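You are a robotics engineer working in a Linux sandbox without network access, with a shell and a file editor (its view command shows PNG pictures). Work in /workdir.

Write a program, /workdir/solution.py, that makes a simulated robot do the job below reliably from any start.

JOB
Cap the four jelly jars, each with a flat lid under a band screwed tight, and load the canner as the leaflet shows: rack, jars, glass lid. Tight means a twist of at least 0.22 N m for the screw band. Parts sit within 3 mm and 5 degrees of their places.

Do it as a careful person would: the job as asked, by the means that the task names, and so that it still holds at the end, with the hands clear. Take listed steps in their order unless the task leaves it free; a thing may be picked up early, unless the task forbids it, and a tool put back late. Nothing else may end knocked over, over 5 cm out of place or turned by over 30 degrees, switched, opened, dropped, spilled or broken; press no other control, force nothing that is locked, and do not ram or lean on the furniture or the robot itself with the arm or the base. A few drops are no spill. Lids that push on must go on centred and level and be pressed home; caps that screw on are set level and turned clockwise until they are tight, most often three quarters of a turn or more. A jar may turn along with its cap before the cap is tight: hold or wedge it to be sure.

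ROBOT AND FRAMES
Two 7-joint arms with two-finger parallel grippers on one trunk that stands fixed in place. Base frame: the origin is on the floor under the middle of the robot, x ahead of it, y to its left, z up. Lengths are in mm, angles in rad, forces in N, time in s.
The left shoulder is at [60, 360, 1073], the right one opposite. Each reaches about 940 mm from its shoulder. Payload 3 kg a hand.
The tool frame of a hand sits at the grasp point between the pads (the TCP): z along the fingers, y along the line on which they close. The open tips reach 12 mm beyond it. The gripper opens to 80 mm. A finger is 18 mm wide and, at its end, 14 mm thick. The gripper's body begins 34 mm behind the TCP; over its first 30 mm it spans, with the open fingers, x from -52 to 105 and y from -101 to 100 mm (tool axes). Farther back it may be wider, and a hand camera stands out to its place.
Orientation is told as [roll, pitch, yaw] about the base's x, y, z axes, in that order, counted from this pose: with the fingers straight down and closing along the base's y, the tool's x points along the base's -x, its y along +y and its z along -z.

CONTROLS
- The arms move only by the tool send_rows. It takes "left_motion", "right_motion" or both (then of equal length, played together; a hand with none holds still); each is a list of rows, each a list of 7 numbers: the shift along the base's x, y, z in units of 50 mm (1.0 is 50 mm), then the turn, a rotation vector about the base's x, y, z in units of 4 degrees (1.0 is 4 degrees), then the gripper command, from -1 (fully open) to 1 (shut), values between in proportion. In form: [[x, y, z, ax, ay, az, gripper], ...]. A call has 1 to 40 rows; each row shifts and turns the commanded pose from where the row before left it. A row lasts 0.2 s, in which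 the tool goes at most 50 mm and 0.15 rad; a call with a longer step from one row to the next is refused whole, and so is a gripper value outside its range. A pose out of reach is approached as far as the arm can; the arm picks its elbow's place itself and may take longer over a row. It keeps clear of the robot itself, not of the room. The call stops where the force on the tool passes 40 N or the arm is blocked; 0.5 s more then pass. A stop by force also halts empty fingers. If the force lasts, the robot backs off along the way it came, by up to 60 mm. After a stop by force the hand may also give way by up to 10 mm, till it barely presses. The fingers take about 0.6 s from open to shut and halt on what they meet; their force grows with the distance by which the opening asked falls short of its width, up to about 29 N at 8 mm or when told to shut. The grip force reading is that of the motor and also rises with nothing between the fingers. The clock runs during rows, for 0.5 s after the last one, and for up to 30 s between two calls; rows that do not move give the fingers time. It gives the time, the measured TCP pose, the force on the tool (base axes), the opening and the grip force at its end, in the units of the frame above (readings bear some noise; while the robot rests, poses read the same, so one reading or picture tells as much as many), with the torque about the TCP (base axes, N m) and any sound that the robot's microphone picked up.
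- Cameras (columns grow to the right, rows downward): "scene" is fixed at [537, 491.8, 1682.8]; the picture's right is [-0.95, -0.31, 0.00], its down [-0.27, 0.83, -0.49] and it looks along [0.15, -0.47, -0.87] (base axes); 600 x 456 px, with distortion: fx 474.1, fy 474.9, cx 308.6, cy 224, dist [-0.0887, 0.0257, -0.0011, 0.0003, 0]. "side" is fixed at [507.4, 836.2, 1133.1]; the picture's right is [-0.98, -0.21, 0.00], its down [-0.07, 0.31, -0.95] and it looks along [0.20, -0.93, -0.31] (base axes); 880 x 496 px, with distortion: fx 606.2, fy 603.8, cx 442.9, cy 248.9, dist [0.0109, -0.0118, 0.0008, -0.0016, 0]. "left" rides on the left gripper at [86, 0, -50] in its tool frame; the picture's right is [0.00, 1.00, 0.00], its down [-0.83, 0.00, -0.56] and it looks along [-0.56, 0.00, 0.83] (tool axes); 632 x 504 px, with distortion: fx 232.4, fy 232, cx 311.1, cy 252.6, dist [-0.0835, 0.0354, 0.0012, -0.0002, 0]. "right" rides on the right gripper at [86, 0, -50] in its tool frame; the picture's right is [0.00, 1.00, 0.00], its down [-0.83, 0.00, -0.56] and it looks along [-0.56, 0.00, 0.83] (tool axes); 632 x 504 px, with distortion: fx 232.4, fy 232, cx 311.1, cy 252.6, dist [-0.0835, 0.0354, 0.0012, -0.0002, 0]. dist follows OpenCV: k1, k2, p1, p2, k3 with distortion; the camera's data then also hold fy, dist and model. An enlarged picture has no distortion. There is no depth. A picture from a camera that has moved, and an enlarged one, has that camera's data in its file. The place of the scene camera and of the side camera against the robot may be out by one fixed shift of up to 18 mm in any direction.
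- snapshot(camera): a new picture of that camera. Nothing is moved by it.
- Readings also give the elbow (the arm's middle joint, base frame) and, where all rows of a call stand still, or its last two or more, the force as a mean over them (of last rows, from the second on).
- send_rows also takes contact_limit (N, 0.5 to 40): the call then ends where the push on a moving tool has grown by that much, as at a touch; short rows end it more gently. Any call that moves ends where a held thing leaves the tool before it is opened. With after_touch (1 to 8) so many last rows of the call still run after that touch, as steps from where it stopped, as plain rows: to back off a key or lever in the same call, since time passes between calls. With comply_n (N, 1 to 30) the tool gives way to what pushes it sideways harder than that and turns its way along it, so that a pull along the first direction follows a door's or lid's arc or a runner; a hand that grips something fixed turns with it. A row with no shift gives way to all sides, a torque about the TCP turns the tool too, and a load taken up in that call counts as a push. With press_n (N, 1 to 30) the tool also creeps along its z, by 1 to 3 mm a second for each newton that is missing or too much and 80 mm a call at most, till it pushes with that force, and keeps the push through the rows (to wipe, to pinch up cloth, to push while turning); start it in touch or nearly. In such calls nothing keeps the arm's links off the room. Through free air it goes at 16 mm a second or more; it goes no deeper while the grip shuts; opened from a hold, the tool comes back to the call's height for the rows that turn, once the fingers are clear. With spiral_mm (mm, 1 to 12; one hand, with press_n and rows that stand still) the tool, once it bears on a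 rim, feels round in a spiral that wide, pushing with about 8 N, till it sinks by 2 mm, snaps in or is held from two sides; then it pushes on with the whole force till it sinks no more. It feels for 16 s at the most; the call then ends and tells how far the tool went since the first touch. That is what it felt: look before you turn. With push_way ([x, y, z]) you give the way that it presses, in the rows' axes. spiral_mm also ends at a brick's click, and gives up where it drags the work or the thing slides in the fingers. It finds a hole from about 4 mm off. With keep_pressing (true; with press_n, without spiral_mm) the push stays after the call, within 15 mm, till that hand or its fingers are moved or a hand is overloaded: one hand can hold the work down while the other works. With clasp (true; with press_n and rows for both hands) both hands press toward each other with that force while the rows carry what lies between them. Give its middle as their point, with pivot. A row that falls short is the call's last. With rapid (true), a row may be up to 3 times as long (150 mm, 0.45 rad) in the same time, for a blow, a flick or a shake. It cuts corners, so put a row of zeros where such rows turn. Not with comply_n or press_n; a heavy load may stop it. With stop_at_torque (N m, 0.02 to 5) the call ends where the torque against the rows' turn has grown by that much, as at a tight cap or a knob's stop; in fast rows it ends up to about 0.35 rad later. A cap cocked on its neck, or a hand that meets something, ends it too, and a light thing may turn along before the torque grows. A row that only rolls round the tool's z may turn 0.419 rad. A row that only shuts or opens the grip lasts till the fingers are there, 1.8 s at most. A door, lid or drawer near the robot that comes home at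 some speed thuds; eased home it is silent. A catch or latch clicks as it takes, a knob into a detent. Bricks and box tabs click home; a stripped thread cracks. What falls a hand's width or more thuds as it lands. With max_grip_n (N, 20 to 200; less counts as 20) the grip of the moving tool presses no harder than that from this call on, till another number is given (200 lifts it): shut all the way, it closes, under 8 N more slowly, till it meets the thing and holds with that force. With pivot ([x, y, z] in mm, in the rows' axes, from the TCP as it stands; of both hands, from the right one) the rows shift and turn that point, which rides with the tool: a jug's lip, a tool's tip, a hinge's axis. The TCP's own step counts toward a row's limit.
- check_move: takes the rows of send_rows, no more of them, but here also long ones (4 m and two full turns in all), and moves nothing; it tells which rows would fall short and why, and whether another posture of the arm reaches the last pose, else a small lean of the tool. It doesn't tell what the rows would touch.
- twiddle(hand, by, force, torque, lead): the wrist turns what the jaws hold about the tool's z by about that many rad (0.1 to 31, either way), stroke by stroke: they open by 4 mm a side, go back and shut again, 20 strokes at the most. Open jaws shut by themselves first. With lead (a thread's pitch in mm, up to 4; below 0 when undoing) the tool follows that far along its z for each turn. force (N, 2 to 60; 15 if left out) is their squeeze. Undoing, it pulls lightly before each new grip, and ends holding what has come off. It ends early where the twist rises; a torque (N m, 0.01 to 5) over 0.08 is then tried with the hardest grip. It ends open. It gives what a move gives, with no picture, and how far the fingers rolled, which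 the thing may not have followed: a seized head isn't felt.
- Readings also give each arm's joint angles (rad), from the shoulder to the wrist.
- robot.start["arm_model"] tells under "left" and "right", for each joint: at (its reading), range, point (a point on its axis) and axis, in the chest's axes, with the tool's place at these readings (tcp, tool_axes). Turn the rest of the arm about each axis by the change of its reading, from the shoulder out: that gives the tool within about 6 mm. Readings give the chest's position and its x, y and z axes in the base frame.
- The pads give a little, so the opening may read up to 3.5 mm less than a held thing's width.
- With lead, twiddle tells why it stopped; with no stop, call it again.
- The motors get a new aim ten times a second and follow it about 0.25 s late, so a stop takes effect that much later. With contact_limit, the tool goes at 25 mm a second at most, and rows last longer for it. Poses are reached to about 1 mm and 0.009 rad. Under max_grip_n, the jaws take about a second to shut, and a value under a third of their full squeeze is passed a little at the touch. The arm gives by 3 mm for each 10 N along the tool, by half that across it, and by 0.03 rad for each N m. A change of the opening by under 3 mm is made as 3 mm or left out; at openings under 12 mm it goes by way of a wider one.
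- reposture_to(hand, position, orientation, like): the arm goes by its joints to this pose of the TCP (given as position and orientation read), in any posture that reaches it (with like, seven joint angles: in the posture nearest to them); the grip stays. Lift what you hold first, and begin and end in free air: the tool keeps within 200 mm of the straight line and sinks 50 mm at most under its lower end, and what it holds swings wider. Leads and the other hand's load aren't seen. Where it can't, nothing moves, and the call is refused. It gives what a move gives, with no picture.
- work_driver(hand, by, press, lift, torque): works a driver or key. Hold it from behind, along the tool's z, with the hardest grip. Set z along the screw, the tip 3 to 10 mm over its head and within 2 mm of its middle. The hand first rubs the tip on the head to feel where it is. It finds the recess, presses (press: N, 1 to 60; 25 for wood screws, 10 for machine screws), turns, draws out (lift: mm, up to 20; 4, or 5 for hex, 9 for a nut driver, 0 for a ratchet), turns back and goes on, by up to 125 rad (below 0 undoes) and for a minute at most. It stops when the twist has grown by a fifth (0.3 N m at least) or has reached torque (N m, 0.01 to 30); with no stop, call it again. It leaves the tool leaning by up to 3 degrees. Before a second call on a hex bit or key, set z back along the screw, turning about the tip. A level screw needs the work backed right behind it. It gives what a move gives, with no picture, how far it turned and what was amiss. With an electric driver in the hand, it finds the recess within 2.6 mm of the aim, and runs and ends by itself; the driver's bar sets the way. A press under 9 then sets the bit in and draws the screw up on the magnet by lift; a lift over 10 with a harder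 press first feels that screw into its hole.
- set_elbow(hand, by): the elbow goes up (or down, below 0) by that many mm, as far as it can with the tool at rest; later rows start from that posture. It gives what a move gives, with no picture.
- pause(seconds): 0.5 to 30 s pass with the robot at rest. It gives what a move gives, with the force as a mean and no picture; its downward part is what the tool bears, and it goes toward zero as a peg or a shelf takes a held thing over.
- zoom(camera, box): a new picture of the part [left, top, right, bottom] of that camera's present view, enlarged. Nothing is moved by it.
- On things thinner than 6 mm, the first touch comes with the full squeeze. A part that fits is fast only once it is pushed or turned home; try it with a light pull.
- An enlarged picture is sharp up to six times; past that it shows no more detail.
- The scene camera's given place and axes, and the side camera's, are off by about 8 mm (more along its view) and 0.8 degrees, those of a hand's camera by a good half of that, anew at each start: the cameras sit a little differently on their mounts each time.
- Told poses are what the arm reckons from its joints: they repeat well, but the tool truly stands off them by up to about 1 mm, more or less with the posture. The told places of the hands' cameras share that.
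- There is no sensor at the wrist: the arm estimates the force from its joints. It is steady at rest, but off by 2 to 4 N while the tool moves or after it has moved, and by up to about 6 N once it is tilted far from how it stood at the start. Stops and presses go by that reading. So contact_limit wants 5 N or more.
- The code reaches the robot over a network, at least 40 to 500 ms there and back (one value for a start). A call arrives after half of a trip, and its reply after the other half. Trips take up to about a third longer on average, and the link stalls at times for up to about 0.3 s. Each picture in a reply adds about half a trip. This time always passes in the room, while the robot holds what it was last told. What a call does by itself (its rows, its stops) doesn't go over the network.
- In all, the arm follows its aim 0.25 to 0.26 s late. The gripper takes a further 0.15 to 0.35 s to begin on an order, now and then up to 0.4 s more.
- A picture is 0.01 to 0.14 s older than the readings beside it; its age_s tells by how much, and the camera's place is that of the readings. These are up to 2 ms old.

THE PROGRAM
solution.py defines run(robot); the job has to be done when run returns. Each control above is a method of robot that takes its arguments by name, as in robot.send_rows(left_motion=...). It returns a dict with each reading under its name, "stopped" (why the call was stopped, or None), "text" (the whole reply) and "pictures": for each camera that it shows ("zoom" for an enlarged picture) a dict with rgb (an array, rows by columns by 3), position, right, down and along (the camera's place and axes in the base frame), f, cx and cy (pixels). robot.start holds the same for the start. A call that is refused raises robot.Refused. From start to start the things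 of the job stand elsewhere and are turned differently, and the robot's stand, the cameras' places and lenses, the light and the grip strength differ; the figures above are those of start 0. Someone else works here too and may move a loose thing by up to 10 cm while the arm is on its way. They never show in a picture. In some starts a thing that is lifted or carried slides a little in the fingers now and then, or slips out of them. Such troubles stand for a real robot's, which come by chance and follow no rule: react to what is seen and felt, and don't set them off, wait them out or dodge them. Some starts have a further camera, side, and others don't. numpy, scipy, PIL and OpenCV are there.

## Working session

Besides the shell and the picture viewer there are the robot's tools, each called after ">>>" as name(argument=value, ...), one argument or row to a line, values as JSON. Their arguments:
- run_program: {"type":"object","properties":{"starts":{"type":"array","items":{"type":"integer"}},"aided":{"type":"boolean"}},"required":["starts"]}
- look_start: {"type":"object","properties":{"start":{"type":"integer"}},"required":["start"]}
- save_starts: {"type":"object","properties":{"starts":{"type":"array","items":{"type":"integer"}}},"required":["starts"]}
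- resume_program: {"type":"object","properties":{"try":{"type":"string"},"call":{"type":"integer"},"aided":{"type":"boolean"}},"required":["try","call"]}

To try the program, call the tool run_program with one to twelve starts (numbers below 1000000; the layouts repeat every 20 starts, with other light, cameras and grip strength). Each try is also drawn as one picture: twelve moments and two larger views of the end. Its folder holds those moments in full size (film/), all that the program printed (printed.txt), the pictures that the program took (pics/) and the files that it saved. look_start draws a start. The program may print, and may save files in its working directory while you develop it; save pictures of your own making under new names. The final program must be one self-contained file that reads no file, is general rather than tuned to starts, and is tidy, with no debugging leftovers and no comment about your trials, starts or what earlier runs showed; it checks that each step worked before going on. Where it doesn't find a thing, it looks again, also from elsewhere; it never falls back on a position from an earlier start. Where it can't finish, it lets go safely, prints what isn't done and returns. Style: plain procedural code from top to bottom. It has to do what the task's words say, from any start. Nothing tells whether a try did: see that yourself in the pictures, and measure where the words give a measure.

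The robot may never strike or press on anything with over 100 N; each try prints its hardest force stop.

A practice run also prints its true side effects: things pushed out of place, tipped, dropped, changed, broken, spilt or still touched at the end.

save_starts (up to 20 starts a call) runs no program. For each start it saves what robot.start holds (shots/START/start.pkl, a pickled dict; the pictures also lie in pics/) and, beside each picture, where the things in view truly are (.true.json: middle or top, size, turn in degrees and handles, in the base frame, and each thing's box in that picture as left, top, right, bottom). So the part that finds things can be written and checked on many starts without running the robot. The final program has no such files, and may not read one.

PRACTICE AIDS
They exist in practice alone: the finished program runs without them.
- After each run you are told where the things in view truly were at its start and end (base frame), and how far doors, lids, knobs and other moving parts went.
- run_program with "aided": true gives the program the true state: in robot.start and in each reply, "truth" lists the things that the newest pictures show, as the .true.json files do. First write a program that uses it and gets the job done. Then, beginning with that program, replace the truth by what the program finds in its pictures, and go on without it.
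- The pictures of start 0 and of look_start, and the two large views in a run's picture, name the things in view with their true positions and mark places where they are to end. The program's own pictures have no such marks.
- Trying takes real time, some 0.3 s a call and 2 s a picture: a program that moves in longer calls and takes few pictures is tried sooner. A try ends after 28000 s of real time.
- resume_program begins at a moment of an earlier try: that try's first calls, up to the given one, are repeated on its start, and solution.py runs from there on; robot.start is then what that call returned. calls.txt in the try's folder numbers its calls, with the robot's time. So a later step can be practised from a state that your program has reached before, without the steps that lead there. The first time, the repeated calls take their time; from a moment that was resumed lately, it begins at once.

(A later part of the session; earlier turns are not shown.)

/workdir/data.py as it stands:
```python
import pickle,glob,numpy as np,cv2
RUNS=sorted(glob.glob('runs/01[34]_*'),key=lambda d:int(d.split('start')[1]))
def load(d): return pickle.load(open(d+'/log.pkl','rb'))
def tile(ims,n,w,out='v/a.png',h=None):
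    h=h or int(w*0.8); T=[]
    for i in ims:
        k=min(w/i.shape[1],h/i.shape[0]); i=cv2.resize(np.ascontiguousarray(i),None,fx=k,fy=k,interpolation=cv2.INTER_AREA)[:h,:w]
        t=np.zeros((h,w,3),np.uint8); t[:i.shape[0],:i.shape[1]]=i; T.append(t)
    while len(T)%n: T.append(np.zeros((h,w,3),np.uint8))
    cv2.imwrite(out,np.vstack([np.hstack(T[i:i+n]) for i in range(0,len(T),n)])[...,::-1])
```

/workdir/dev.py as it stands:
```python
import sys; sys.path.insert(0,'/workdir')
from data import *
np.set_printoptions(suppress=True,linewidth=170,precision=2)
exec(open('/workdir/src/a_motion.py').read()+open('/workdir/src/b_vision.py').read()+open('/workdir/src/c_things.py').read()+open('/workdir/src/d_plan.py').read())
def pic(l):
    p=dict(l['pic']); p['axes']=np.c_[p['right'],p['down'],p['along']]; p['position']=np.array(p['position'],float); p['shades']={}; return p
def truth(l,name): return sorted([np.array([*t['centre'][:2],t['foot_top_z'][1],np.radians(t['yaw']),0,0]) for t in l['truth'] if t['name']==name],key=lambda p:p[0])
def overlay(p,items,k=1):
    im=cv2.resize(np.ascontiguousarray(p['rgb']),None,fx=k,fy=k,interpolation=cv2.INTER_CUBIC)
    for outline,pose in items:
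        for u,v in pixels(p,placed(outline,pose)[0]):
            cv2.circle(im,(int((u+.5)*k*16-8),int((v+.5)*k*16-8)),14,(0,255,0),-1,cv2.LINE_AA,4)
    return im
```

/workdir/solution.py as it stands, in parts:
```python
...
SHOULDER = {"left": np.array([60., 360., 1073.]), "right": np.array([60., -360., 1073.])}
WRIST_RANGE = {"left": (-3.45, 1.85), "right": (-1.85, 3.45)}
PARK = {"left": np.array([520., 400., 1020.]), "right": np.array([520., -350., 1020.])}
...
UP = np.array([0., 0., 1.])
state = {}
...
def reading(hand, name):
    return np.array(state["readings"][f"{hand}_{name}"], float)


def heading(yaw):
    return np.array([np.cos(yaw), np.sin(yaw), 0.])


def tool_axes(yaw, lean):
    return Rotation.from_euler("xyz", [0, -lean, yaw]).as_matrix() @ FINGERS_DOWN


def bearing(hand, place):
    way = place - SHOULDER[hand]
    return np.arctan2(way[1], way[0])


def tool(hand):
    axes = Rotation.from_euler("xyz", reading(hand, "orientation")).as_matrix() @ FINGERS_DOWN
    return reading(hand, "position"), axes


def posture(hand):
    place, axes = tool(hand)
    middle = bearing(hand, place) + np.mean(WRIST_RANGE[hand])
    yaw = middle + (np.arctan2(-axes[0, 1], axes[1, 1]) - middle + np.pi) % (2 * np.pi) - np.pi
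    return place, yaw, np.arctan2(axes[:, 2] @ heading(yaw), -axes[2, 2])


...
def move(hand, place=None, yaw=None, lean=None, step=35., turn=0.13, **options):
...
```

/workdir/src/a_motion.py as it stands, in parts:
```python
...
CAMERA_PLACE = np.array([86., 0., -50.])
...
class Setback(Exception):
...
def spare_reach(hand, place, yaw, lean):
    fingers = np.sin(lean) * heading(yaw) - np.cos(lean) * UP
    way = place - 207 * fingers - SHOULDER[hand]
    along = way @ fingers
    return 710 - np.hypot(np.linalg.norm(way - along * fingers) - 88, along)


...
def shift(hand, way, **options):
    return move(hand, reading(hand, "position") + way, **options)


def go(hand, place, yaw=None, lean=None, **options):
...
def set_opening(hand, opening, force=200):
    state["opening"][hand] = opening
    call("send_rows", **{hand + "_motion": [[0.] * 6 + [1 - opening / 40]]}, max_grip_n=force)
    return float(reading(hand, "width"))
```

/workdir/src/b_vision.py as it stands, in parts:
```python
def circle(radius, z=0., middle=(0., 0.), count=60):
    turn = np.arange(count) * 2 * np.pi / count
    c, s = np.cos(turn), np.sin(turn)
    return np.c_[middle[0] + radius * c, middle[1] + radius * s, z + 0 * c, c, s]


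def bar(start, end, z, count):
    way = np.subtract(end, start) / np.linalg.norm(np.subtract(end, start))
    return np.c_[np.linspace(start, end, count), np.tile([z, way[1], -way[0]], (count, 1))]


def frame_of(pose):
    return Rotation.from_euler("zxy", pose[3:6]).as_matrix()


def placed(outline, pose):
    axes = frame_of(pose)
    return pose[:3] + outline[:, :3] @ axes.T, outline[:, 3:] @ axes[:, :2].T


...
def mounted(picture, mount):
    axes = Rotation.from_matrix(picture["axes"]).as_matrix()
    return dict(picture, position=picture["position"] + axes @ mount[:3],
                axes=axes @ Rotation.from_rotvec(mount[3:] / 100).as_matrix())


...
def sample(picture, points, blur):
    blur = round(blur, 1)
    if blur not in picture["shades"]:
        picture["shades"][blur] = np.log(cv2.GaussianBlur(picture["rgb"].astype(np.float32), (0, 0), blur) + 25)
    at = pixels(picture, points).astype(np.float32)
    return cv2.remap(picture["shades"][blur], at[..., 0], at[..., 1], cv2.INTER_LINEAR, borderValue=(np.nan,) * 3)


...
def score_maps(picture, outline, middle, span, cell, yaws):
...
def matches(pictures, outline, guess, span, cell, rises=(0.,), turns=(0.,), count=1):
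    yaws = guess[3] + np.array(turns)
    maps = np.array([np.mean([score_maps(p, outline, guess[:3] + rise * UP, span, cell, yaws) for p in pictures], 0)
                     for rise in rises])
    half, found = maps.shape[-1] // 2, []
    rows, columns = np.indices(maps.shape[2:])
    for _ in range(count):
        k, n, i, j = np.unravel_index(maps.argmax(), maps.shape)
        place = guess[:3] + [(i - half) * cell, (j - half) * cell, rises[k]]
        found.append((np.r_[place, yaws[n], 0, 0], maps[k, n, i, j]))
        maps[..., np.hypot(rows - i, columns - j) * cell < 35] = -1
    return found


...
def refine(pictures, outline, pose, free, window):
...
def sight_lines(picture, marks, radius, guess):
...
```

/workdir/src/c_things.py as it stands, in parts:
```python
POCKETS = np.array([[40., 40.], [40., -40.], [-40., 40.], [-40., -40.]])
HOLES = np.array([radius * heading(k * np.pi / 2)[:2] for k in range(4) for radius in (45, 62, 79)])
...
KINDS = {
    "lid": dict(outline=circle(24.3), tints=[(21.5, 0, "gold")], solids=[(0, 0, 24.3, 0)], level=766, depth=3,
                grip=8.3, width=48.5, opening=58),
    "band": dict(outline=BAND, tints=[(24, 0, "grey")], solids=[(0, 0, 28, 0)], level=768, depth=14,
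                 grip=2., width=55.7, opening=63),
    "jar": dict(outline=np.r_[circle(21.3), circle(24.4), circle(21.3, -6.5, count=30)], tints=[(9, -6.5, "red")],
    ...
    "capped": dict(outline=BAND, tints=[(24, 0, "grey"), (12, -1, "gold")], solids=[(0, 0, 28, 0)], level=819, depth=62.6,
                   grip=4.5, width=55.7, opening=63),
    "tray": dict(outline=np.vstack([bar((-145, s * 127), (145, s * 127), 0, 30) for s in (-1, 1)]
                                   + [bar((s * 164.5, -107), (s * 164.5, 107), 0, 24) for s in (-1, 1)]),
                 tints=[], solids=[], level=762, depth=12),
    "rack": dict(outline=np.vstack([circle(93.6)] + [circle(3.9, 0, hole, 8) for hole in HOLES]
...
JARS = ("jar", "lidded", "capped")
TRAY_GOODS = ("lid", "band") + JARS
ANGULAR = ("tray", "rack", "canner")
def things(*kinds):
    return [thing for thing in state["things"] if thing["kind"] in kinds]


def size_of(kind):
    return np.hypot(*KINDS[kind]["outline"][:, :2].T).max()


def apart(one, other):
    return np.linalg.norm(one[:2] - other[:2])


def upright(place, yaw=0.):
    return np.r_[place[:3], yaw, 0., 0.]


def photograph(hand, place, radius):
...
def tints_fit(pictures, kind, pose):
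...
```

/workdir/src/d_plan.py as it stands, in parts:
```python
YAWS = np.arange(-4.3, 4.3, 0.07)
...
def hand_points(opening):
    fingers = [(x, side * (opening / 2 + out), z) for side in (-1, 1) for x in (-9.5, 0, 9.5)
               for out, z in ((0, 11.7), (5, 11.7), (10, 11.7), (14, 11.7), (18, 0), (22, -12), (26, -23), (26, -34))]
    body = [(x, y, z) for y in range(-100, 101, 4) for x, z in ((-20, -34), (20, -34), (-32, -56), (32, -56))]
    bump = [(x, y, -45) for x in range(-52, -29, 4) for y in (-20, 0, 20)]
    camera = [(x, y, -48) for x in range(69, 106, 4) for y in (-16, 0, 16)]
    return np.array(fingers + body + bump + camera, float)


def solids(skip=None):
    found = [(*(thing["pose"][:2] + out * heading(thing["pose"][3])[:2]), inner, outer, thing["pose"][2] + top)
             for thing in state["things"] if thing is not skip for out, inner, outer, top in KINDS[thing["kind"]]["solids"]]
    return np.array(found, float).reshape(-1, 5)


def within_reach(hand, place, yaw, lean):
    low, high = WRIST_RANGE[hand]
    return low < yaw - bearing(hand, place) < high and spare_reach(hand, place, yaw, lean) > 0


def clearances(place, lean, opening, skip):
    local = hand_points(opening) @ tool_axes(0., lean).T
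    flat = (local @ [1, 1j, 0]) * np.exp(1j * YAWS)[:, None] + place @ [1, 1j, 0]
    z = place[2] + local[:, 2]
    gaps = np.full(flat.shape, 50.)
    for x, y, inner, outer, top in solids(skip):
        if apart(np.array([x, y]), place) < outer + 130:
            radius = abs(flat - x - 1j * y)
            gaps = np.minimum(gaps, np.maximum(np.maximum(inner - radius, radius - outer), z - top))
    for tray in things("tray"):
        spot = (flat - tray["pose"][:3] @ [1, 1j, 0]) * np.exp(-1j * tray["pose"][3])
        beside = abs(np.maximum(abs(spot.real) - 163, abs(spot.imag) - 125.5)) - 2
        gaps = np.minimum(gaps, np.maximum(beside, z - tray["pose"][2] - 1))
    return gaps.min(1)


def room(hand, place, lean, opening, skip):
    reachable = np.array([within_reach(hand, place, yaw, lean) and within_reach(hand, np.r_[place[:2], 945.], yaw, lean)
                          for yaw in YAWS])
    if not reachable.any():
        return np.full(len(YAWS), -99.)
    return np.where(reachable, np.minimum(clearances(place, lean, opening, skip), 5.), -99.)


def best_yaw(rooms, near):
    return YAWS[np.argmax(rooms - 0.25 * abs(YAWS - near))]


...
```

```bash
cd /workdir; python3 - <<'EOF'
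s=open('src/b_vision.py').read()
s=s.replace('''    maps = np.array([np.mean([score_maps(p, outline, guess[:3] + rise * UP, span, cell, yaws) for p in pictures], 0)
                     for rise in rises])
''','''    maps = np.array([np.sort([score_maps(p, outline, guess[:3] + rise * UP, span, cell, yaws) for p in pictures], 0)[-2:].mean(0)
                     for rise in rises])
''')
open('src/b_vision.py','w').write(s)
s=open('src/d_plan.py').read()
s=s.replace("((-20, -34), (20, -34), (-32, -56), (32, -56))","((-18, -34), (18, -34), (-32, -56), (32, -56))")
s+='''

def safe_height(hand):
    held = state["held"][hand]
    hang = 12. if held is None else max(12., KINDS[held["kind"]]["grip"] + KINDS[held["kind"]]["depth"])
    return solids(held)[:, 4].max(initial=KINDS["canner"]["level"]) + hang + 16


def travel(hand, place, yaw, lean):
    here, level = reading(hand, "position"), safe_height(hand)
    if here[2] < level - 3:
        go(hand, np.r_[here[:2], level], step=20)
    go(hand, np.r_[place[:2], max(place[2], level)], yaw, lean)


def park(hand):
    travel(hand, PARK[hand], 0., 0. if state["held"][hand] is None else posture(hand)[2])


def view(hand, place, radius, back, height, yaw=None, lean=0.):
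    _, yaw_now, lean_now = posture(hand)
    yaw = yaw_now if yaw is None else yaw
    lean = lean if state["held"][hand] is None else lean_now
    options = [(extra / 25 + abs(turn - yaw), extra, turn) for extra in range(0, 300, 10) for turn in YAWS]
    for _, extra, turn in sorted(options):
        spot = place[:3] - (back + extra) * heading(turn) + height * UP - tool_axes(turn, lean) @ CAMERA_PLACE
        spot[2] = max(spot[2], safe_height(hand))
        if within_reach(hand, spot, turn, lean):
            travel(hand, spot, turn, lean)
            return photograph(hand, place, radius)
    raise Setback("no viewpoint is within reach")
'''
open('src/d_plan.py','w').write(s)
s=open('src/c_things.py').read().replace("grip=4.5, width=55.7","grip=5., width=55.7")
open('src/c_things.py','w').write(s)
EOF
cat > src/e_find.py <<'EOF'


WORK_AREA = {"left": np.array([740., 230.]), "right": np.array([730., -230.])}
CALIBRATION_VIEWS = ((1.7, 0., 20, 180), (1.0, 0.3, 130, 200), (0., 0., 120, 180), (-1.0, -0.2, 40, 260),
                     (-1.8, 0.2, 150, 190), (-2.8, 0., 70, 190))


def search(hand, kind, middle, span):
    outline = KINDS[kind]["outline"]
    guess = upright(np.r_[middle[:2], KINDS[kind]["level"]], middle[3] if len(middle) > 2 else 0.)
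    turns = np.arange(-0.78, 0.79, 0.06) if kind in ANGULAR else (0.,)
    for yaw, back, height in ((0., 140, 320), (1.3, 140, 300), (-1.3, 140, 300), (0.6, 200, 330), (-0.6, 60, 330)):
        picture = view(hand, np.r_[guess[:2], 760.], span + size_of(kind), back, height, yaw)
        for pose, _ in matches([picture], outline, guess, span, 2.5, (-12, -6, 0, 6, 12), turns, count=3):
            pose, support = fit(picture, kind, pose, 8, 8)
            if support > 0.45:
                return pose
    raise Setback(f"the {kind} was not found")


def locate(hand, thing):
    kind = thing["kind"]
    back, height = (12, 120) if kind in TRAY_GOODS else (0.6 * size_of(kind), 210)
    for swing in (0., 1.):
        yaw = posture(hand)[1]
        yaw -= swing * np.sign(yaw - np.mean(WRIST_RANGE[hand]))
        picture = view(hand, thing["pose"], size_of(kind) + 22, back, height, yaw)
        pose, support = fit(picture, kind, thing["pose"], 14, 9)
        if support > 0.45 and tints_fit([picture], kind, pose):
            thing["pose"] = pose
            return pose
    raise Setback(f"the {kind} is not where it was")


def still_there(hand, thing):
    kind = thing["kind"]
    pose, support = fit(photograph(hand, thing["pose"], size_of(kind) + 12), kind, thing["pose"], 6, 3)
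    return support > 0.2 and apart(pose, thing["pose"]) < 3.5


def spot_goods(pictures, kinds, middle, rises):
    seen = []
    for kind in kinds:
        guess = upright(np.r_[middle[:2], KINDS[kind]["level"]])
        for pose, score in matches(pictures, KINDS[kind]["outline"], guess, 270, 1.7, rises, count=12):
            if score > 0.5 and tints_fit(pictures, kind, pose):
                seen.append((score, kind, pose))
    goods = []
    for _, kind, pose in sorted(seen, key=lambda entry: -entry[0]):
        if all(apart(pose, other["pose"]) > 35 for other in goods):
            goods.append(dict(kind=kind, pose=pose))
    return goods


def calibrate(hand, marks, radius, guess):
    side = 1 if hand == "left" else -1
    reach = np.linalg.norm(marks, axis=1).max() + radius + 25
    lines = []
    for yaw, lean, back, height in CALIBRATION_VIEWS:
        picture = view(hand, guess, reach, back, height, side * yaw, lean)
        seen = sight_lines(picture, marks, radius, guess)
        if len(seen) < len(marks) / 2:
            return False
        lines += seen
    values, misses = solve_mount(lines, marks, guess)
    if np.percentile(misses, 80) > 0.8:
        return False
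    state["mount"][hand] = values[:6]
    return True


def calibrate_left():
    for yaw in (-1.3, 1.3, 0., -0.6):
        picture = view("left", np.r_[WORK_AREA["left"], 760.], 300, 120, 290, yaw)
        lids = np.array([lid["pose"] for lid in spot_goods([picture], ["lid"], WORK_AREA["left"], (-12, -6, 0, 6, 12))[:4]])
        if len(lids) >= 3:
            middle = np.r_[lids[:, :2].mean(0), KINDS["lid"]["level"]]
            marks = (picture["position"] + (lids[:, :3] - picture["position"])
                     * ((middle[2] - picture["position"][2]) / (lids[:, 2:3] - picture["position"][2])))[:, :2]
            if calibrate("left", marks - marks.mean(0), 24.3, upright(np.r_[marks.mean(0), middle[2]])):
                return
    raise Setback("the left camera could not be calibrated")


def calibrate_right():
    for _ in range(3):
        if calibrate("right", HOLES, 3.9, search("right", "rack", WORK_AREA["right"], 260)):
            return
    raise Setback("the right camera could not be calibrated")


def refresh(hand, kind, middle, span):
    known = things(kind)
    pose = search(hand, kind, known[0]["pose"] if known else middle, 130 if known else span)
    if known:
        known[0]["pose"] = pose
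    else:
        state["things"].append(dict(kind=kind, pose=pose))


def survey_tray():
    refresh("left", "tray", WORK_AREA["left"], 130)
    middle = things("tray")[0]["pose"]
    held = [thing for thing in state["held"].values() if thing is not None and thing["kind"] in TRAY_GOODS]
    kept = held + [jar for jar in things("capped") if jar.get("loaded") and all(jar is not thing for thing in held)]
    for turn in (0., 0.5, -0.5):
        pictures = [view("left", middle, 300, 115, 280, yaw + turn) for yaw in (1.3, 0., -1.3)]
        goods = [new for new in spot_goods(pictures, TRAY_GOODS, middle, (-12, -8, -4, 0, 4))
                 if all(apart(new["pose"], canner["pose"]) > 100 for canner in things("canner"))]
        count = {kind: sum(thing["kind"] == kind for thing in goods + kept) for kind in TRAY_GOODS}
        if (sum(count[kind] for kind in JARS) == 4 and count["lid"] == count["jar"]
                and count["band"] == count["jar"] + count["lidded"]):
            break
    old = [jar for jar in things("capped") if all(jar is not thing for thing in kept)]
    for new in goods:
        new["tight"] = new["kind"] == "capped" and bool(old) and (
            all(jar.get("tight") for jar in old) and count["capped"] <= len(things("capped"))
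            or any(jar.get("tight") and apart(jar["pose"], new["pose"]) < 15 for jar in old))
    state["things"] = [thing for thing in state["things"] if thing["kind"] not in TRAY_GOODS] + goods + kept
EOF
cat > src/f_handle.py <<'EOF'


def lower(hand, place, yaw, lean):
    for gap in (12., 4., 0.):
        if reading(hand, "position")[2] > place[2] + gap + 1:
            if not move(hand, place + gap * UP, yaw, lean, step=5 if gap else 2, contact_limit=8):
                break
    return reading(hand, "position")[2] - place[2]


def holds(hand, kind):
    return abs(reading(hand, "width") - KINDS[kind]["width"] + 1) < 3.5


def shut(hand, kind):
    if kind == "lid":
        set_opening(hand, KINDS[kind]["width"] - 9, 20)
    else:
        set_opening(hand, 0)
    if not holds(hand, kind):
        raise Setback(f"the {hand} hand missed the {kind}")


def take_hold(hand, thing, yaw, lean):
    kind = KINDS[thing["kind"]]
    place = thing["pose"][:3] + kind["grip"] * UP
    state["opening"][hand] = kind["opening"]
    travel(hand, place, yaw, lean)
    if not move(hand, place + 40 * UP, yaw, lean, step=15) or not still_there(hand, thing):
        raise Setback(f"the {thing['kind']} has moved")
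    if lower(hand, place, yaw, lean) > 2.5:
        raise Setback(f"something is in the way of the {thing['kind']}")
    shut(hand, thing["kind"])


def pick(hand, thing, goal):
    locate(hand, thing)
    way = plan(hand, thing, goal)
    if way["gap"] < 0:
        raise Setback(f"there is no room to grip the {thing['kind']}")
    take_hold(hand, thing, way["yaw"], way["lean"])
    state["held"][hand] = thing
    thing["grasp"] = thing["pose"][3] - way["yaw"]
    if not shift(hand, 15 * UP, step=5) or not holds(hand, thing["kind"]):
        raise Setback(f"the {thing['kind']} did not come along")


def held_pose(hand):
    thing = state["held"][hand]
    here, yaw, _ = posture(hand)
    guess = upright(here - KINDS[thing["kind"]]["grip"] * UP, yaw + thing["grasp"])
    if holds(hand, thing["kind"]):
        picture = photograph(hand, guess, size_of(thing["kind"]) + 14)
        pose, support = fit(picture, thing["kind"], guess, 9, 9, tilted=True)
        if support > 0.3:
            return pose
    raise Setback(f"the {thing['kind']} is not in the {hand} hand as it should be")


def let_go(hand, opening):
    set_opening(hand, opening)
    state["held"][hand] = None
    shift(hand, 25 * UP, step=8)


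def put(hand, goal, base=None, hover=35.):
    thing = state["held"][hand]
    kind = KINDS[thing["kind"]]
    _, yaw, lean = posture(hand)
    place = goal[:3] + kind["grip"] * UP
    yaw = goal[3] - thing["grasp"] if thing["kind"] in ANGULAR else best_yaw(room(hand, place, lean, kind["width"] + 5, thing), yaw)
    travel(hand, place, yaw, lean)
    go(hand, np.r_[place[:2], min(place[2] + hover, reading(hand, "position")[2])], yaw, lean, step=15)
    pose = held_pose(hand)
    if base is not None and not still_there(hand, base):
        raise Setback(f"the {base['kind']} has moved")
    here, axes = tool(hand)
    along = frame_of(pose)[:, 2] @ heading(yaw)
    if abs(along) > 0.03:
        lean -= along
    if thing["kind"] in ANGULAR:
        yaw += goal[3] - pose[3]
    offset = (pose[:3] - here) @ axes * [1, 0, 1]
    if lower(hand, goal[:3] - tool_axes(yaw, lean) @ offset - UP, yaw, lean) > 4:
        raise Setback(f"the {thing['kind']} met something on its way down")
    thing["pose"] = goal.copy()
    let_go(hand, kind["width"] + 5 if thing["kind"] == "capped" else kind["opening"])
EOF
cat > src/g_job.py <<'EOF'


THREAD_PITCH = 5.
BAND_START, BAND_HOME = 9.3, 2.6
TIGHT_TORQUE = 0.5


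def forget(thing):
    state["things"] = [other for other in state["things"] if other is not thing]


def can_screw(place, jar):
    spot = place[:3] + (BAND_HOME + 4) * UP if jar["kind"] != "capped" else place[:3] + 4 * UP
    return spare_reach("left", spot, 0., 0.) > 5 and clearances(spot, 0., 63, jar).min() > 1.5


def tray_spots(jar):
    tray = things("tray")[0]["pose"]
    spots = [upright(np.r_[placed(np.array([[x, y, 0, 0, 0.]]), tray)[0][0, :2], jar["pose"][2]])
             for x in range(-120, 121, 10) for y in (-83, 83)]
    return [spot for spot in spots
            if all(apart(spot, other["pose"]) > 74 for other in things(*TRAY_GOODS) if other is not jar)]


def carry(hand, thing, goal, base=None, hover=35.):
    if state["held"][hand] is not thing:
        pick(hand, thing, goal)
    put(hand, goal, base, hover)


def bring_nearer(jar):
    spots = [spot for spot in tray_spots(jar) if can_screw(spot, jar)]
    if not spots:
        raise Setback("there is no free spot to cap a jar on")
    carry("left", jar, min(spots, key=lambda spot: apart(spot, jar["pose"])))


def easiest(kind, goal):
    held = state["held"]["left"]
    if held is not None and held["kind"] == kind:
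        return held
    if not things(kind):
        raise Setback(f"no {kind} is in sight")
    return max(things(kind), key=lambda part: plan("left", part, goal)["merit"] - 0.002 * apart(part["pose"], goal))


def lay_lid(jar):
    mouth = locate("left", jar)
    goal = upright(mouth[:3] + 3.2 * UP)
    lid = easiest("lid", goal)
    carry("left", lid, goal, jar)
    forget(lid)
    jar.update(kind="lidded", pose=upright(mouth[:3] + 1.5 * UP), mouth=mouth)
    if apart(locate("left", jar), mouth) > 1.5:
        raise Setback("the lid is off centre")


def lay_band(jar):
    top = locate("left", jar)
    goal = upright(top[:3] + (BAND_START - 1.5) * UP)
    band = easiest("band", goal)
    carry("left", band, goal, jar)
    forget(band)
    jar.update(kind="capped", pose=goal, tight=False)


def band_rise(jar):
    return jar["pose"][2] - things("tray")[0]["pose"][2] - 52 - BAND_HOME


def run_down(jar):
    locate("left", jar)
    first = bearing("left", jar["pose"]) + WRIST_RANGE["left"][1] - 0.1
    stroke = 4.9
    take_hold("left", jar, first, 0.)
    for number in range(2):
        if number:
            go("left", reading("left", "position"), first, 0., turn=0.3)
            shut("left", "capped")
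        top = reading("left", "position")
        shift("left", -4.5 * UP, step=2)
        descent = THREAD_PITCH * stroke / (2 * np.pi)
        if not move("left", reading("left", "position") - descent * UP, first - stroke, 0., turn=0.14):
            raise Setback("the band jammed")
        shift("left", (reading("left", "position")[2] - top[2] + 4.5 + descent) * UP, step=2)
        set_opening("left", 63)
    let_go("left", 63)
    jar["pose"][2] -= BAND_START - BAND_HOME
    locate("left", jar)
    jar["down"] = True


def twist_tight():
    rest = reading("left", "moment")[2]
    for _ in range(3):
        here, yaw, _ = posture("left")
        for _ in range(60):
            move("left", yaw=posture("left")[1] - 0.035)
            if reading("left", "moment")[2] - rest > TIGHT_TORQUE:
                move("left", yaw=posture("left")[1] + 0.04)
                return
            if posture("left")[1] < -2.3:
                break
        set_opening("left", 64)
        move("left", yaw=-0.9)
        shut("left", "capped")
    raise Setback("the band does not tighten")


def tighten(jar):
    home = locate("left", jar)
    pick("left", jar, home)
    travel("left", np.array([650., 250., 980.]), -0.9, posture("left")[2])
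    body = held_pose("left")[:3] - 44.5 * UP
    fingers = tool_axes(np.pi / 2, 1.33)[:, 2]
    state["opening"]["right"] = 80
    go("right", np.array([600., -150., 1060.]), np.pi / 2, 0.)
    go("right", np.array([650., -50., 1040.]), np.pi / 2, 1.33)
    go("right", body - [0, 110, -40], np.pi / 2, 1.33)
    go("right", body - 55 * fingers, np.pi / 2, 1.33, step=15)
    go("right", body - 3 * fingers, np.pi / 2, 1.33, step=8)
    shut("right", "capped")
    twist_tight()
    jar["tight"] = True
    set_opening("right", 80)
    go("right", body - 55 * fingers, step=10)
    go("right", body - [0, 110, -40])
    go("right", np.array([650., -50., 1040.]))
    go("right", np.array([600., -150., 1060.]), np.pi / 2, 0.)
    put("left", home)


def cap_next():
    waiting = [jar for jar in things(*JARS) if not jar.get("tight")]
    if not waiting:
        return len(things("capped")) == 4
    jar = min(waiting, key=lambda jar: (-JARS.index(jar["kind"]), not can_screw(jar["pose"], jar), jar["pose"][0]))
    if not can_screw(jar["pose"], jar):
        bring_nearer(jar)
    elif jar["kind"] == "jar":
        lay_lid(jar)
    elif jar["kind"] == "lidded":
        lay_band(jar)
    elif not jar.get("down"):
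        run_down(jar)
    else:
        tighten(jar)
    return False


def place_rack():
    rack, canner = things("rack")[0], things("canner")[0]
    pot = locate("right", canner)
    turn = (pot[3] - rack["pose"][3] + np.pi / 4) % (np.pi / 2) - np.pi / 4
    goal = upright(pot[:3] - 94 * UP, rack["pose"][3] + turn)
    carry("right", rack, goal, canner, 120)
    locate("right", rack)
    return apart(rack["pose"], goal) < 1.5 and abs(rack["pose"][3] - goal[3]) < 0.04


def pocket_goals():
    rack = things("rack")[0]["pose"]
    return [upright(spot) for spot in placed(np.c_[POCKETS, np.tile([62.6, 0, 0], (4, 1))], rack)[0]]


def load_next():
    waiting = [jar for jar in things("capped") if not jar.get("loaded")]
    if not waiting:
        return True
    free = [goal for goal in pocket_goals() if all(apart(goal, jar["pose"]) > 20 for jar in things("capped"))]
    goal = max(free, key=lambda goal: apart(goal, SHOULDER["left"]))
    ways = [(plan(hand, jar, goal)["merit"] + (hand == "left") + 0.001 * jar["pose"][0], hand, jar)
            for jar in waiting for hand in ("left", "right")]
    _, hand, jar = max(ways, key=lambda way: way[0])
    park("left" if hand == "right" else "right")
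    rack = things("rack")[0]
    locate(hand, rack)
    goal = min(pocket_goals(), key=lambda other: apart(other, goal))
    carry(hand, jar, goal, rack, 120)
    jar["loaded"] = True
    locate(hand, jar)
    return False


def place_glass():
    glass, canner = things("glass")[0], things("canner")[0]
    park("left")
    pot = locate("right", canner)
    goal = upright(pot[:3] + 2 * UP)
    carry("right", glass, goal, canner)
    locate("right", glass)
    return apart(glass["pose"], goal) < 2


def run(robot):
    state.update(robot=robot, readings=dict(robot.start), things=[], opening={"left": 80, "right": 80},
                 held={"left": None, "right": None}, mount={"left": np.zeros(6), "right": np.zeros(6)})
    park("right")
    calibrate_left()
    refresh("left", "canner", np.array([730., -20.]), 200)
    survey_tray()
    while not cap_next():
        pass
    park("left")
    calibrate_right()
    refresh("right", "rack", WORK_AREA["right"], 260)
    refresh("right", "glass", WORK_AREA["right"], 260)
    refresh("right", "canner", None, 0)
    place_rack()
    while not load_next():
        pass
    place_glass()
    park("right")
EOF
cat > src/z_debug.py <<'EOF'


# ---- debug harness ----
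import pickle as _pk, sys as _sys, traceback as _tb
np.set_printoptions(suppress=True, linewidth=200, precision=2)
_LOG=[]; _N=[0]
def _stack():
    f=_sys._getframe(2); n=[]
    while f and f.f_code.co_name not in('_run0','run'):
        if not f.f_code.co_name.startswith(('_','<')): n.append(f.f_code.co_name)
        f=f.f_back
    return '/'.join(n[::-1])
_call=call
def call(control,**a):
    r=_call(control,**a); _N[0]+=1
    if control=='send_rows':
        h='left' if 'left_motion' in a else 'right'
        notes=[l for l in r['text'].split('\n') if not l.startswith(('time:','left_','right_','chest')) and 'allow a turn' not in l]
        p,y,l=posture(h)
        print(f"   . {_N[0]} t{r['time']:.0f} {_stack()} {h[0]} {p} y{y:.3f} l{l:.3f} w{r[h+'_width']} F{r[h+'_wrist_force']} M{r[h+'_moment'][2]}",*(['NOTE']+notes if notes else []))
    elif 'truth' in r:
        t=r['truth']; state['truth']=t['things'] if isinstance(t,dict) else t
    return r
_fit=fit
_NAMES={'lid':'flat jar lid','lidded':'flat jar lid','band':'screw band','capped':'screw band','jar':'grape jelly jar','tray':'canning tray','rack':'jar rack','canner':'enamel canner','glass':'glass canner lid'}
def fit(picture,kind,guess,span,rise,tilted=False):
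    pose,s=_fit(picture,kind,guess,span,rise,tilted)
    T=sorted([t for t in state.get('truth',[]) if t['name']==_NAMES[kind]],key=lambda t:np.linalg.norm(np.array(t['centre'])-pose[:3]))[:1]
    print(f"FIT {_N[0]} {_stack()} {kind} {pose[:3]} {np.degrees(pose[3:])} d{(pose-guess)[:3]} s{s:.2f}",*[f"| {t['centre'][:2]} {t['foot_top_z'][1]} y{t['yaw']} t{t['tilt']}" for t in T])
    _LOG.append(dict(n=_N[0],where=_stack(),kind=kind,guess=guess.copy(),pose=pose.copy(),support=s,truth=T,pic={k:v for k,v in picture.items() if k not in('shades','rgb')}))
    return pose,s
_spot=spot_goods
def spot_goods(pictures,kinds,middle,rises):
    g=_spot(pictures,kinds,middle,rises)
    print('GOODS',_N[0],[(t['kind'],t['pose'][:3].round().tolist()) for t in g])
    _LOG.append(dict(n=_N[0],where='goods',middle=middle,truth=state.get('truth'),pics=[{k:v for k,v in p.items() if k!='shades'} for p in pictures]))
    return g
_solve=solve_mount
def solve_mount(*a):
    v,m=_solve(*a); print('MOUNT',v[:7],len(m),np.percentile(m,[50,80,100])); return v,m
_plan=plan
def plan(hand,thing,goal):
    w=_plan(hand,thing,goal)
    if _sys._getframe(1).f_code.co_name=='pick': print('PLAN',hand,thing['kind'],{k:round(float(v),2) for k,v in w.items()})
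    return w
_run0=run
def run(robot):
    try: _run0(robot)
    except Exception: print(_tb.format_exc())
    _pk.dump(_LOG,open('log.pkl','wb'))
    print('\n'*30+'end')
EOF
cat > build.sh <<'EOF'
#!/bin/bash
cd /workdir; cat src/[a-g]_*.py > solution.py
[ "$1" = final ] || cat src/z_debug.py >> solution.py
python3 -m py_compile solution.py && wc -l solution.py
EOF
chmod +x build.sh; ./build.sh
```

```text
906 solution.py
```

>>> run_program(
  starts=[0],
  aided=true,
)

```text
start 0: the program ran to its end; ended at 64 s after 29 calls; force stops 0; side effects: none; picture: runs/016_start0/film.png
truly, at the start (base frame, mm): enamel canner middle [697.0, -32.0, 800.0], turned 3.0 degrees; jar rack middle [650.0, -278.0, 792.0], turned -89.0 degrees; glass canner lid middle [840.0, -400.0, 771.0], turned -90.0 degrees; grape jelly jar middle [619.0, 172.0, 784.0], turned -92.0 degrees; flat jar lid middle [621.0, 255.0, 765.0], turned -92.0 degrees; grape jelly jar middle [699.0, 170.0, 784.0], turned -92.0 degrees; flat jar lid middle [701.0, 253.0, 765.0], turned -92.0 degrees; grape jelly jar middle [779.0, 167.0, 784.0], turned -92.0 degrees; flat jar lid middle [781.0, 250.0, 765.0], turned -92.0 degrees; grape jelly jar middle [859.0, 165.0, 784.0], turned -92.0 degrees; flat jar lid middle [861.0, 248.0, 765.0], turned -92.0 degrees; screw band middle [624.0, 338.0, 761.0], turned -92.0 degrees; screw band middle [704.0, 336.0, 761.0], turned -92.0 degrees; screw band middle [784.0, 333.0, 761.0], turned -92.0 degrees; screw band middle [864.0, 331.0, 761.0], turned -92.0 degrees; canning tray middle [741.0, 251.0, 756.0], turned -92.0 degrees
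truly, at the end (base frame, mm): enamel canner middle [697.0, -32.0, 800.0], turned 3.0 degrees; jar rack middle [650.0, -278.0, 792.0], turned -89.0 degrees; glass canner lid middle [840.0, -400.0, 771.0], turned -90.0 degrees; grape jelly jar middle [619.0, 172.0, 784.0], turned -92.0 degrees; flat jar lid middle [621.0, 255.0, 765.0], turned -92.0 degrees; grape jelly jar middle [699.0, 170.0, 784.0], turned -92.0 degrees; flat jar lid middle [701.0, 253.0, 765.0], turned -92.0 degrees; grape jelly jar middle [779.0, 167.0, 784.0], turned -92.0 degrees; flat jar lid middle [781.0, 250.0, 765.0], turned -92.0 degrees; grape jelly jar middle [859.0, 165.0, 784.0], turned -92.0 degrees; flat jar lid middle [861.0, 248.0, 765.0], turned -92.0 degrees; screw band middle [624.0, 338.0, 761.0], turned -92.0 degrees; screw band middle [704.0, 336.0, 761.0], turned -92.0 degrees; screw band middle [784.0, 333.0, 761.0], turned -92.0 degrees; screw band middle [864.0, 331.0, 761.0], turned -92.0 degrees; canning tray middle [741.0, 251.0, 756.0], turned -92.0 degrees
go/move l [ 675.9  -18.3 1029.7] y-0.031 l0.000 w80.0 F[-0.7, 0.6, 0.4] M-0.07
FIT 17 refresh/search canner [697.08 -32.18 848.71] [2.51 0.   0.  ] d[-0.42  0.32 -1.29] s0.75 | [697.0, -32.0] 850.0 y3.0 t0
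   . 18 t41 survey_tray/refresh/search/view/travel/go/move l [ 686.4  232.5 1030.1] y-0.026 l0.003 w80.0 F[-0.2, -1.0, -1.9] M-0.07
FIT 19 survey_tray/refresh/search tray [740.71 248.72 758.64] [-1.96  0.    0.  ] d[3.21 1.22 8.64] s0.94 | [741.0, 251.0] 763.0 y-92.0 t0
   . 20 t46 survey_tray/view/travel/go/move l [732.4 220.  987.8] y1.298 l-0.001 w80.0 F[-1.5, -0.2, 1.2] M0.05
   . 22 t49 survey_tray/view/travel/go/move l [711.4 249.5 989.5] y-0.029 l0.002 w80.0 F[-0.3, -0.6, -0.5] M0.06
   . 24 t53 survey_tray/view/travel/go/move l [732.5 276.6 987.6] y-1.291 l-0.002 w80.0 F[-0.2, -0.9, 0.4] M0.07
GOODS 25 [('band', [865.0, 330.0, 768.0]), ('lid', [622.0, 256.0, 766.0]), ('band', [785.0, 332.0, 768.0]), ('lid', [702.0, 252.0, 762.0]), ('lid', [782.0, 250.0, 766.0]), ('lid', [861.0, 247.0, 766.0]), ('jar', [698.0, 169.0, 814.0]), ('band', [703.0, 335.0, 768.0]), ('band', [623.0, 341.0, 764.0]), ('jar', [617.0, 172.0, 810.0]), ('jar', [778.0, 165.0, 814.0]), ('jar', [861.0, 164.0, 810.0])]
   . 26 t60 cap_next/lay_lid/locate/view/travel/go/move l [637.5 101.4 879.7] y-1.290 l-0.002 w80.0 F[-0.5, 0.7, 0.2] M-0.07
FIT 27 cap_next/lay_lid/locate jar [619.14 172.47 813.64] [0. 0. 0.] d[2.53 0.26 3.64] s0.93 | [619.0, 172.0] 814.0 y-92.0 t0
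   . 28 t64 cap_next/lay_lid/carry/pick/locate/view/travel/go/move l [642.3 184.2 878.2] y-1.290 l-0.000 w80.0 F[0.2, -0.5, -0.5] M-0.03
FIT 29 cap_next/lay_lid/carry/pick/locate lid [621.49 255.23 765.7 ] [0. 0. 0.] d[-0.22 -0.29 -0.3 ] s1.00 | [621.0, 255.0] 766.0 y-92.0 t0
PLAN left lid {'merit': -0.2, 'gap': -0.2, 'lean': 0.0, 'yaw': -0.73}
Traceback (most recent call last):
  File "solution.py", line 903, in run
    try: _run0(robot)
         ~~~~~^^^^^^^
  File "solution.py", line 844, in run
    while not cap_next():
              ~~~~~~~~^^
  File "solution.py", line 783, in cap_next
    lay_lid(jar)
    ~~~~~~~^^^^^
  File "solution.py", line 693, in lay_lid
    carry("left", lid, goal, jar)
    ~~~~~^^^^^^^^^^^^^^^^^^^^^^^^
  File "solution.py", line 669, in carry
    pick(hand, thing, goal)
    ~~~~^^^^^^^^^^^^^^^^^^^
  File "solution.py", line 595, in pick
    raise Setback(f"there is no room to grip the {thing['kind']}")
<run_path>.Setback: there is no room to grip the lid































end
```

```bash
cd /workdir; grep -v '^   \. ' runs/016_start0/printed.txt | grep -v '^$' | cut -c1-230 | head -70
```

```text
GOODS 3 [('lid', [623.0, 250.0, 766.0]), ('lid', [704.0, 249.0, 766.0]), ('lid', [786.0, 245.0, 760.0]), ('lid', [868.0, 244.0, 760.0])]
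MOUNT [ -2.03  -2.65   1.02   0.49  -0.36   1.36 765.09] 24 [0.15 0.2  0.46]
FIT 17 refresh/search canner [697.08 -32.18 848.71] [2.51 0.   0.  ] d[-0.42  0.32 -1.29] s0.75 | [697.0, -32.0] 850.0 y3.0 t0
FIT 19 survey_tray/refresh/search tray [740.71 248.72 758.64] [-1.96  0.    0.  ] d[3.21 1.22 8.64] s0.94 | [741.0, 251.0] 763.0 y-92.0 t0
GOODS 25 [('band', [865.0, 330.0, 768.0]), ('lid', [622.0, 256.0, 766.0]), ('band', [785.0, 332.0, 768.0]), ('lid', [702.0, 252.0, 762.0]), ('lid', [782.0, 250.0, 766.0]), ('lid', [861.0, 247.0, 766.0]), ('jar', [698.0, 169.0, 814
FIT 27 cap_next/lay_lid/locate jar [619.14 172.47 813.64] [0. 0. 0.] d[2.53 0.26 3.64] s0.93 | [619.0, 172.0] 814.0 y-92.0 t0
FIT 29 cap_next/lay_lid/carry/pick/locate lid [621.49 255.23 765.7 ] [0. 0. 0.] d[-0.22 -0.29 -0.3 ] s1.00 | [621.0, 255.0] 766.0 y-92.0 t0
PLAN left lid {'merit': -0.2, 'gap': -0.2, 'lean': 0.0, 'yaw': -0.73}
Traceback (most recent call last):
  File "solution.py", line 903, in run
    try: _run0(robot)
         ~~~~~^^^^^^^
  File "solution.py", line 844, in run
    while not cap_next():
              ~~~~~~~~^^
  File "solution.py", line 783, in cap_next
    lay_lid(jar)
    ~~~~~~~^^^^^
  File "solution.py", line 693, in lay_lid
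    carry("left", lid, goal, jar)
    ~~~~~^^^^^^^^^^^^^^^^^^^^^^^^
  File "solution.py", line 669, in carry
    pick(hand, thing, goal)
    ~~~~^^^^^^^^^^^^^^^^^^^
  File "solution.py", line 595, in pick
    raise Setback(f"there is no room to grip the {thing['kind']}")
<run_path>.Setback: there is no room to grip the lid
end
```

```bash
cd /workdir; cat > t13.py <<'EOF'
from dev import *
from scipy.ndimage import maximum_filter as mf
M=pickle.load(open('mounts.pkl','rb'))
rr=np.arange(-12,6,.1); zs=np.arange(748,768,.5); A=np.zeros((len(zs),len(rr))); N=A.copy()
for d in RUNS[::2]:
    L=load(d); P=[mounted(pic(l),M[d,'left']) for l in L if l['hand']=='left' and l['tag']!='survey']
    T=truth(L[0],'flat jar lid'); Q=np.array([refine(P[:6],circle(24.3),t,[0,1,2],3.)[0] for t in T])
    w=Q[3]-Q[0]; q=upright(np.r_[Q[:,:2].mean(0),Q[:,2].mean()-765.6],np.arctan2(w[1],w[0]))
    o=np.vstack([bar((-145, -127.5), (145, -127.5), 0, 30),bar((145, 127.5), (-145, 127.5), 0, 30),bar((165,-107),(165,107),0,24),bar((-165,107),(-165,-107),0,24)])
    X,n=placed(o,q)
    for i,z in enumerate(zs):
        for p in P:
            g=np.linalg.norm(np.gradient(sample(p,X[:,None]+rr[:,None]*n[:,None]+[0,0,z],.7),rr,axis=1),axis=2); ok=np.isfinite(g).all(1)
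            A[i]+=(g/(g+.1))[ok].sum(0); N[i]+=ok.sum()
A/=N; i,j=np.nonzero((A==mf(A,(5,9)))&(A>.6*A.max())); print([(round(float(rr[b]),1),float(zs[a]),round(float(A[a,b]),2)) for a,b in zip(i,j)])
EOF
python3 t13.py
```

```text
[(2.8, 748.0, 0.46), (-0.1, 749.0, 0.5), (-2.9, 751.0, 0.46), (-4.7, 753.0, 0.45), (-5.8, 754.5, 0.45), (3.8, 755.0, 0.47), (2.9, 756.0, 0.47), (0.5, 757.0, 0.63), (-0.0, 760.0, 0.64), (-2.8, 760.5, 0.67), (-1.4, 765.0, 0.44), (-8.4, 767.5, 0.5)]
```

```bash
cd /workdir; python3 - <<'EOF'
def sub(f,a,b):
    s=open(f).read(); assert a in s,(f,a); open(f,'w').write(s.replace(a,b))
sub('src/c_things.py','''np.vstack([bar((-145, s * 127), (145, s * 127), 0, 30) for s in (-1, 1)]
                                   + [bar((s * 164.5, -107), (s * 164.5, 107), 0, 24) for s in (-1, 1)]),
                 tints=[], solids=[], level=762, depth=12),''','''np.vstack([bar((-145, y), (145, y), 0, 24) for y in (-127.5, -124.7, 124.7, 127.5)]
                                   + [bar((x, -107), (x, 107), 0, 18) for x in (-165, -162.2, 162.2, 165)]),
                 tints=[], solids=[], level=760.5, depth=10.5),''')
sub('src/d_plan.py','''abs(spot.real) - 163, abs(spot.imag) - 125.5)) - 2''','''abs(spot.real) - 163.5, abs(spot.imag) - 126)) - 1.6''')
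sub('src/d_plan.py','''z - tray["pose"][2] - 1))''','''z - tray["pose"][2] - 2.5))''')
sub('src/d_plan.py','''        if apart(np.array([x, y]), place) < outer + 130:''','''        distance = apart(np.array([x, y]), place)
        if distance < outer + 130 and (distance > 10 or inner > 0):''')
sub('src/g_job.py','''[2] - 52 - BAND_HOME''','''[2] - 53.5 - BAND_HOME''')
sub('src/z_debug.py',"print('\\n'*30+'end')","print('\\n'*3000+'end')")
EOF
cat > sub.py <<'EOF'
def sub(f,a,b,n=1):
    f='/workdir/src/'+f; s=open(f).read(); assert s.count(a)>=1 and (n==0 or s.count(a)==n),(f,a,s.count(a)); open(f,'w').write(s.replace(a,b))
EOF
sed -i "s/print('\\\\n'\*3000+'end')/print('\\\\n'*45+'end')/" src/z_debug.py; tail -2 src/z_debug.py; ./build.sh
```

```text
    _pk.dump(_LOG,open('log.pkl','wb'))
    print('\n'*45+'end')
907 solution.py
```

>>> run_program(
  starts=[0],
  aided=true,
)

```text
start 0: the program ran to its end; ended at 128 s after 75 calls; force stops 0; side effects: none; picture: runs/017_start0/film.png
truly, at the start (base frame, mm): enamel canner middle [697.0, -32.0, 800.0], turned 3.0 degrees; jar rack middle [650.0, -278.0, 792.0], turned -89.0 degrees; glass canner lid middle [840.0, -400.0, 771.0], turned -90.0 degrees; grape jelly jar middle [619.0, 172.0, 784.0], turned -92.0 degrees; flat jar lid middle [621.0, 255.0, 765.0], turned -92.0 degrees; grape jelly jar middle [699.0, 170.0, 784.0], turned -92.0 degrees; flat jar lid middle [701.0, 253.0, 765.0], turned -92.0 degrees; grape jelly jar middle [779.0, 167.0, 784.0], turned -92.0 degrees; flat jar lid middle [781.0, 250.0, 765.0], turned -92.0 degrees; grape jelly jar middle [859.0, 165.0, 784.0], turned -92.0 degrees; flat jar lid middle [861.0, 248.0, 765.0], turned -92.0 degrees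; screw band middle [624.0, 338.0, 761.0], turned -92.0 degrees; screw band middle [704.0, 336.0, 761.0], turned -92.0 degrees; screw band middle [784.0, 333.0, 761.0], turned -92.0 degrees; screw band middle [864.0, 331.0, 761.0], turned -92.0 degrees; canning tray middle [741.0, 251.0, 756.0], turned -92.0 degrees
truly, at the end (base frame, mm): enamel canner middle [697.0, -32.0, 800.0], turned 3.0 degrees; jar rack middle [650.0, -278.0, 792.0], turned -89.0 degrees; glass canner lid middle [840.0, -400.0, 771.0], turned -90.0 degrees; grape jelly jar middle [620.0, 173.0, 784.0], turned -91.0 degrees; flat jar lid middle [620.0, 173.0, 814.0], turned -91.0 degrees; grape jelly jar middle [699.0, 170.0, 784.0], turned -92.0 degrees; flat jar lid middle [701.0, 253.0, 765.0], turned -92.0 degrees; grape jelly jar middle [779.0, 167.0, 784.0], turned -92.0 degrees; flat jar lid middle [781.0, 250.0, 765.0], turned -92.0 degrees; grape jelly jar middle [859.0, 165.0, 784.0], turned -92.0 degrees; flat jar lid middle [861.0, 248.0, 765.0], turned -92.0 degrees; screw band middle [620.0, 173.0, 816.0], turned -91.0 degrees; screw band middle [704.0, 336.0, 761.0], turned -92.0 degrees; screw band middle [784.0, 333.0, 761.0], turned -92.0 degrees; screw band middle [864.0, 331.0, 761.0], turned -92.0 degrees; canning tray middle [741.0, 251.0, 756.0], turned -92.0 degrees
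5 F[-2.1, -0.8, 1.0] M0.03
   . 62 t110 cap_next/lay_band/carry/pick/shift/move l [623.  338.3 782.7] y-0.936 l-0.110 w54.5 F[-1.8, 0.7, -1.8] M0.07
   . 63 t112 cap_next/lay_band/carry/put/travel/go/move l [623.5 338.2 883.1] y-0.936 l-0.110 w54.5 F[-0.9, -0.1, -1.8] M-0.13
   . 64 t114 cap_next/lay_band/carry/put/travel/go/move l [619.1 171.8 881.8] y-0.945 l-0.103 w54.5 F[-0.5, 0.0, -0.4] M-0.04
   . 65 t115 cap_next/lay_band/carry/put/go/move l [619.3 171.9 858.2] y-0.933 l-0.113 w54.5 F[-1.0, -0.1, 0.8] M0.14
FIT 66 cap_next/lay_band/carry/put/held_pose band [620.21 171.81 858.25] [ 0.4  -0.07  0.14] d[ 0.91 -0.09  2.05] s0.97 | [620.0, 172.0] 859.0 y-91.0 t0
FIT 67 cap_next/lay_band/carry/put/still_there lidded [619.63 172.26 814.38] [0. 0. 0.] d[0.16 0.31 0.39] s0.65 | [619.0, 172.0] 815.0 y-92.0 t0
   . 68 t118 cap_next/lay_band/carry/put/lower/move l [619.1 172.4 833.6] y-0.944 l-0.113 w54.5 F[-0.8, 0.6, 0.3] M0.09
   . 69 t120 cap_next/lay_band/carry/put/lower/move l [619.1 172.4 824. ] y-0.944 l-0.113 w54.5 F[-1.3, 0.2, 0.2] M0.03
   . 70 t121 cap_next/lay_band/carry/put/lower/move l [619.1 172.7 822.6] y-0.937 l-0.104 w54.5 F[-1.5, -0.5, 3.4] M0.04
   . 71 t122 cap_next/lay_band/carry/put/let_go/set_opening l [619.1 172.7 821.4] y-0.937 l-0.106 w62.5 F[-1.3, -1.0, 1.3] M0.04
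   . 72 t124 cap_next/lay_band/carry/put/let_go/shift/move l [619.2 172.6 846.6] y-0.937 l-0.104 w62.5 F[-0.7, -0.6, -2.3] M-0.1
   . 73 t126 cap_next/run_down/locate/view/travel/go/move l [619.5 172.9 877.8] y-0.936 l-0.108 w62.5 F[-1.3, 0.2, -0.9] M-0.1
   . 74 t127 cap_next/run_down/locate/view/travel/go/move l [663.  112.3 891.2] y-0.935 l-0.002 w62.5 F[-1.5, 1.2, -0.5] M0.01
FIT 75 cap_next/run_down/locate capped [619.87 172.71 821.93] [0. 0. 0.] d[0.4  0.76 0.14] s0.99 | [620.0, 173.0] 823.0 y-91.0 t0
Traceback (most recent call last):
  File "solution.py", line 904, in run
    try: _run0(robot)
         ~~~~~^^^^^^^
  File "solution.py", line 845, in run
    while not cap_next():
              ~~~~~~~~^^
  File "solution.py", line 788, in cap_next
    run_down(jar)
    ~~~~~~~~^^^^^
  File "solution.py", line 716, in run_down
    first = bearing("left", jar["pose"]) + WRIST_RANGE["left"][1] - 0.1
            ~~~~~~~^^^^^^^^^^^^^^^^^^^^^
  File "solution.py", line 39, in bearing
    way = place - SHOULDER[hand]
          ~~~~~~^~~~~~~~~~~~~~~~
ValueError: operands could not be broadcast together with shapes (6,) (3,) 














































end
```

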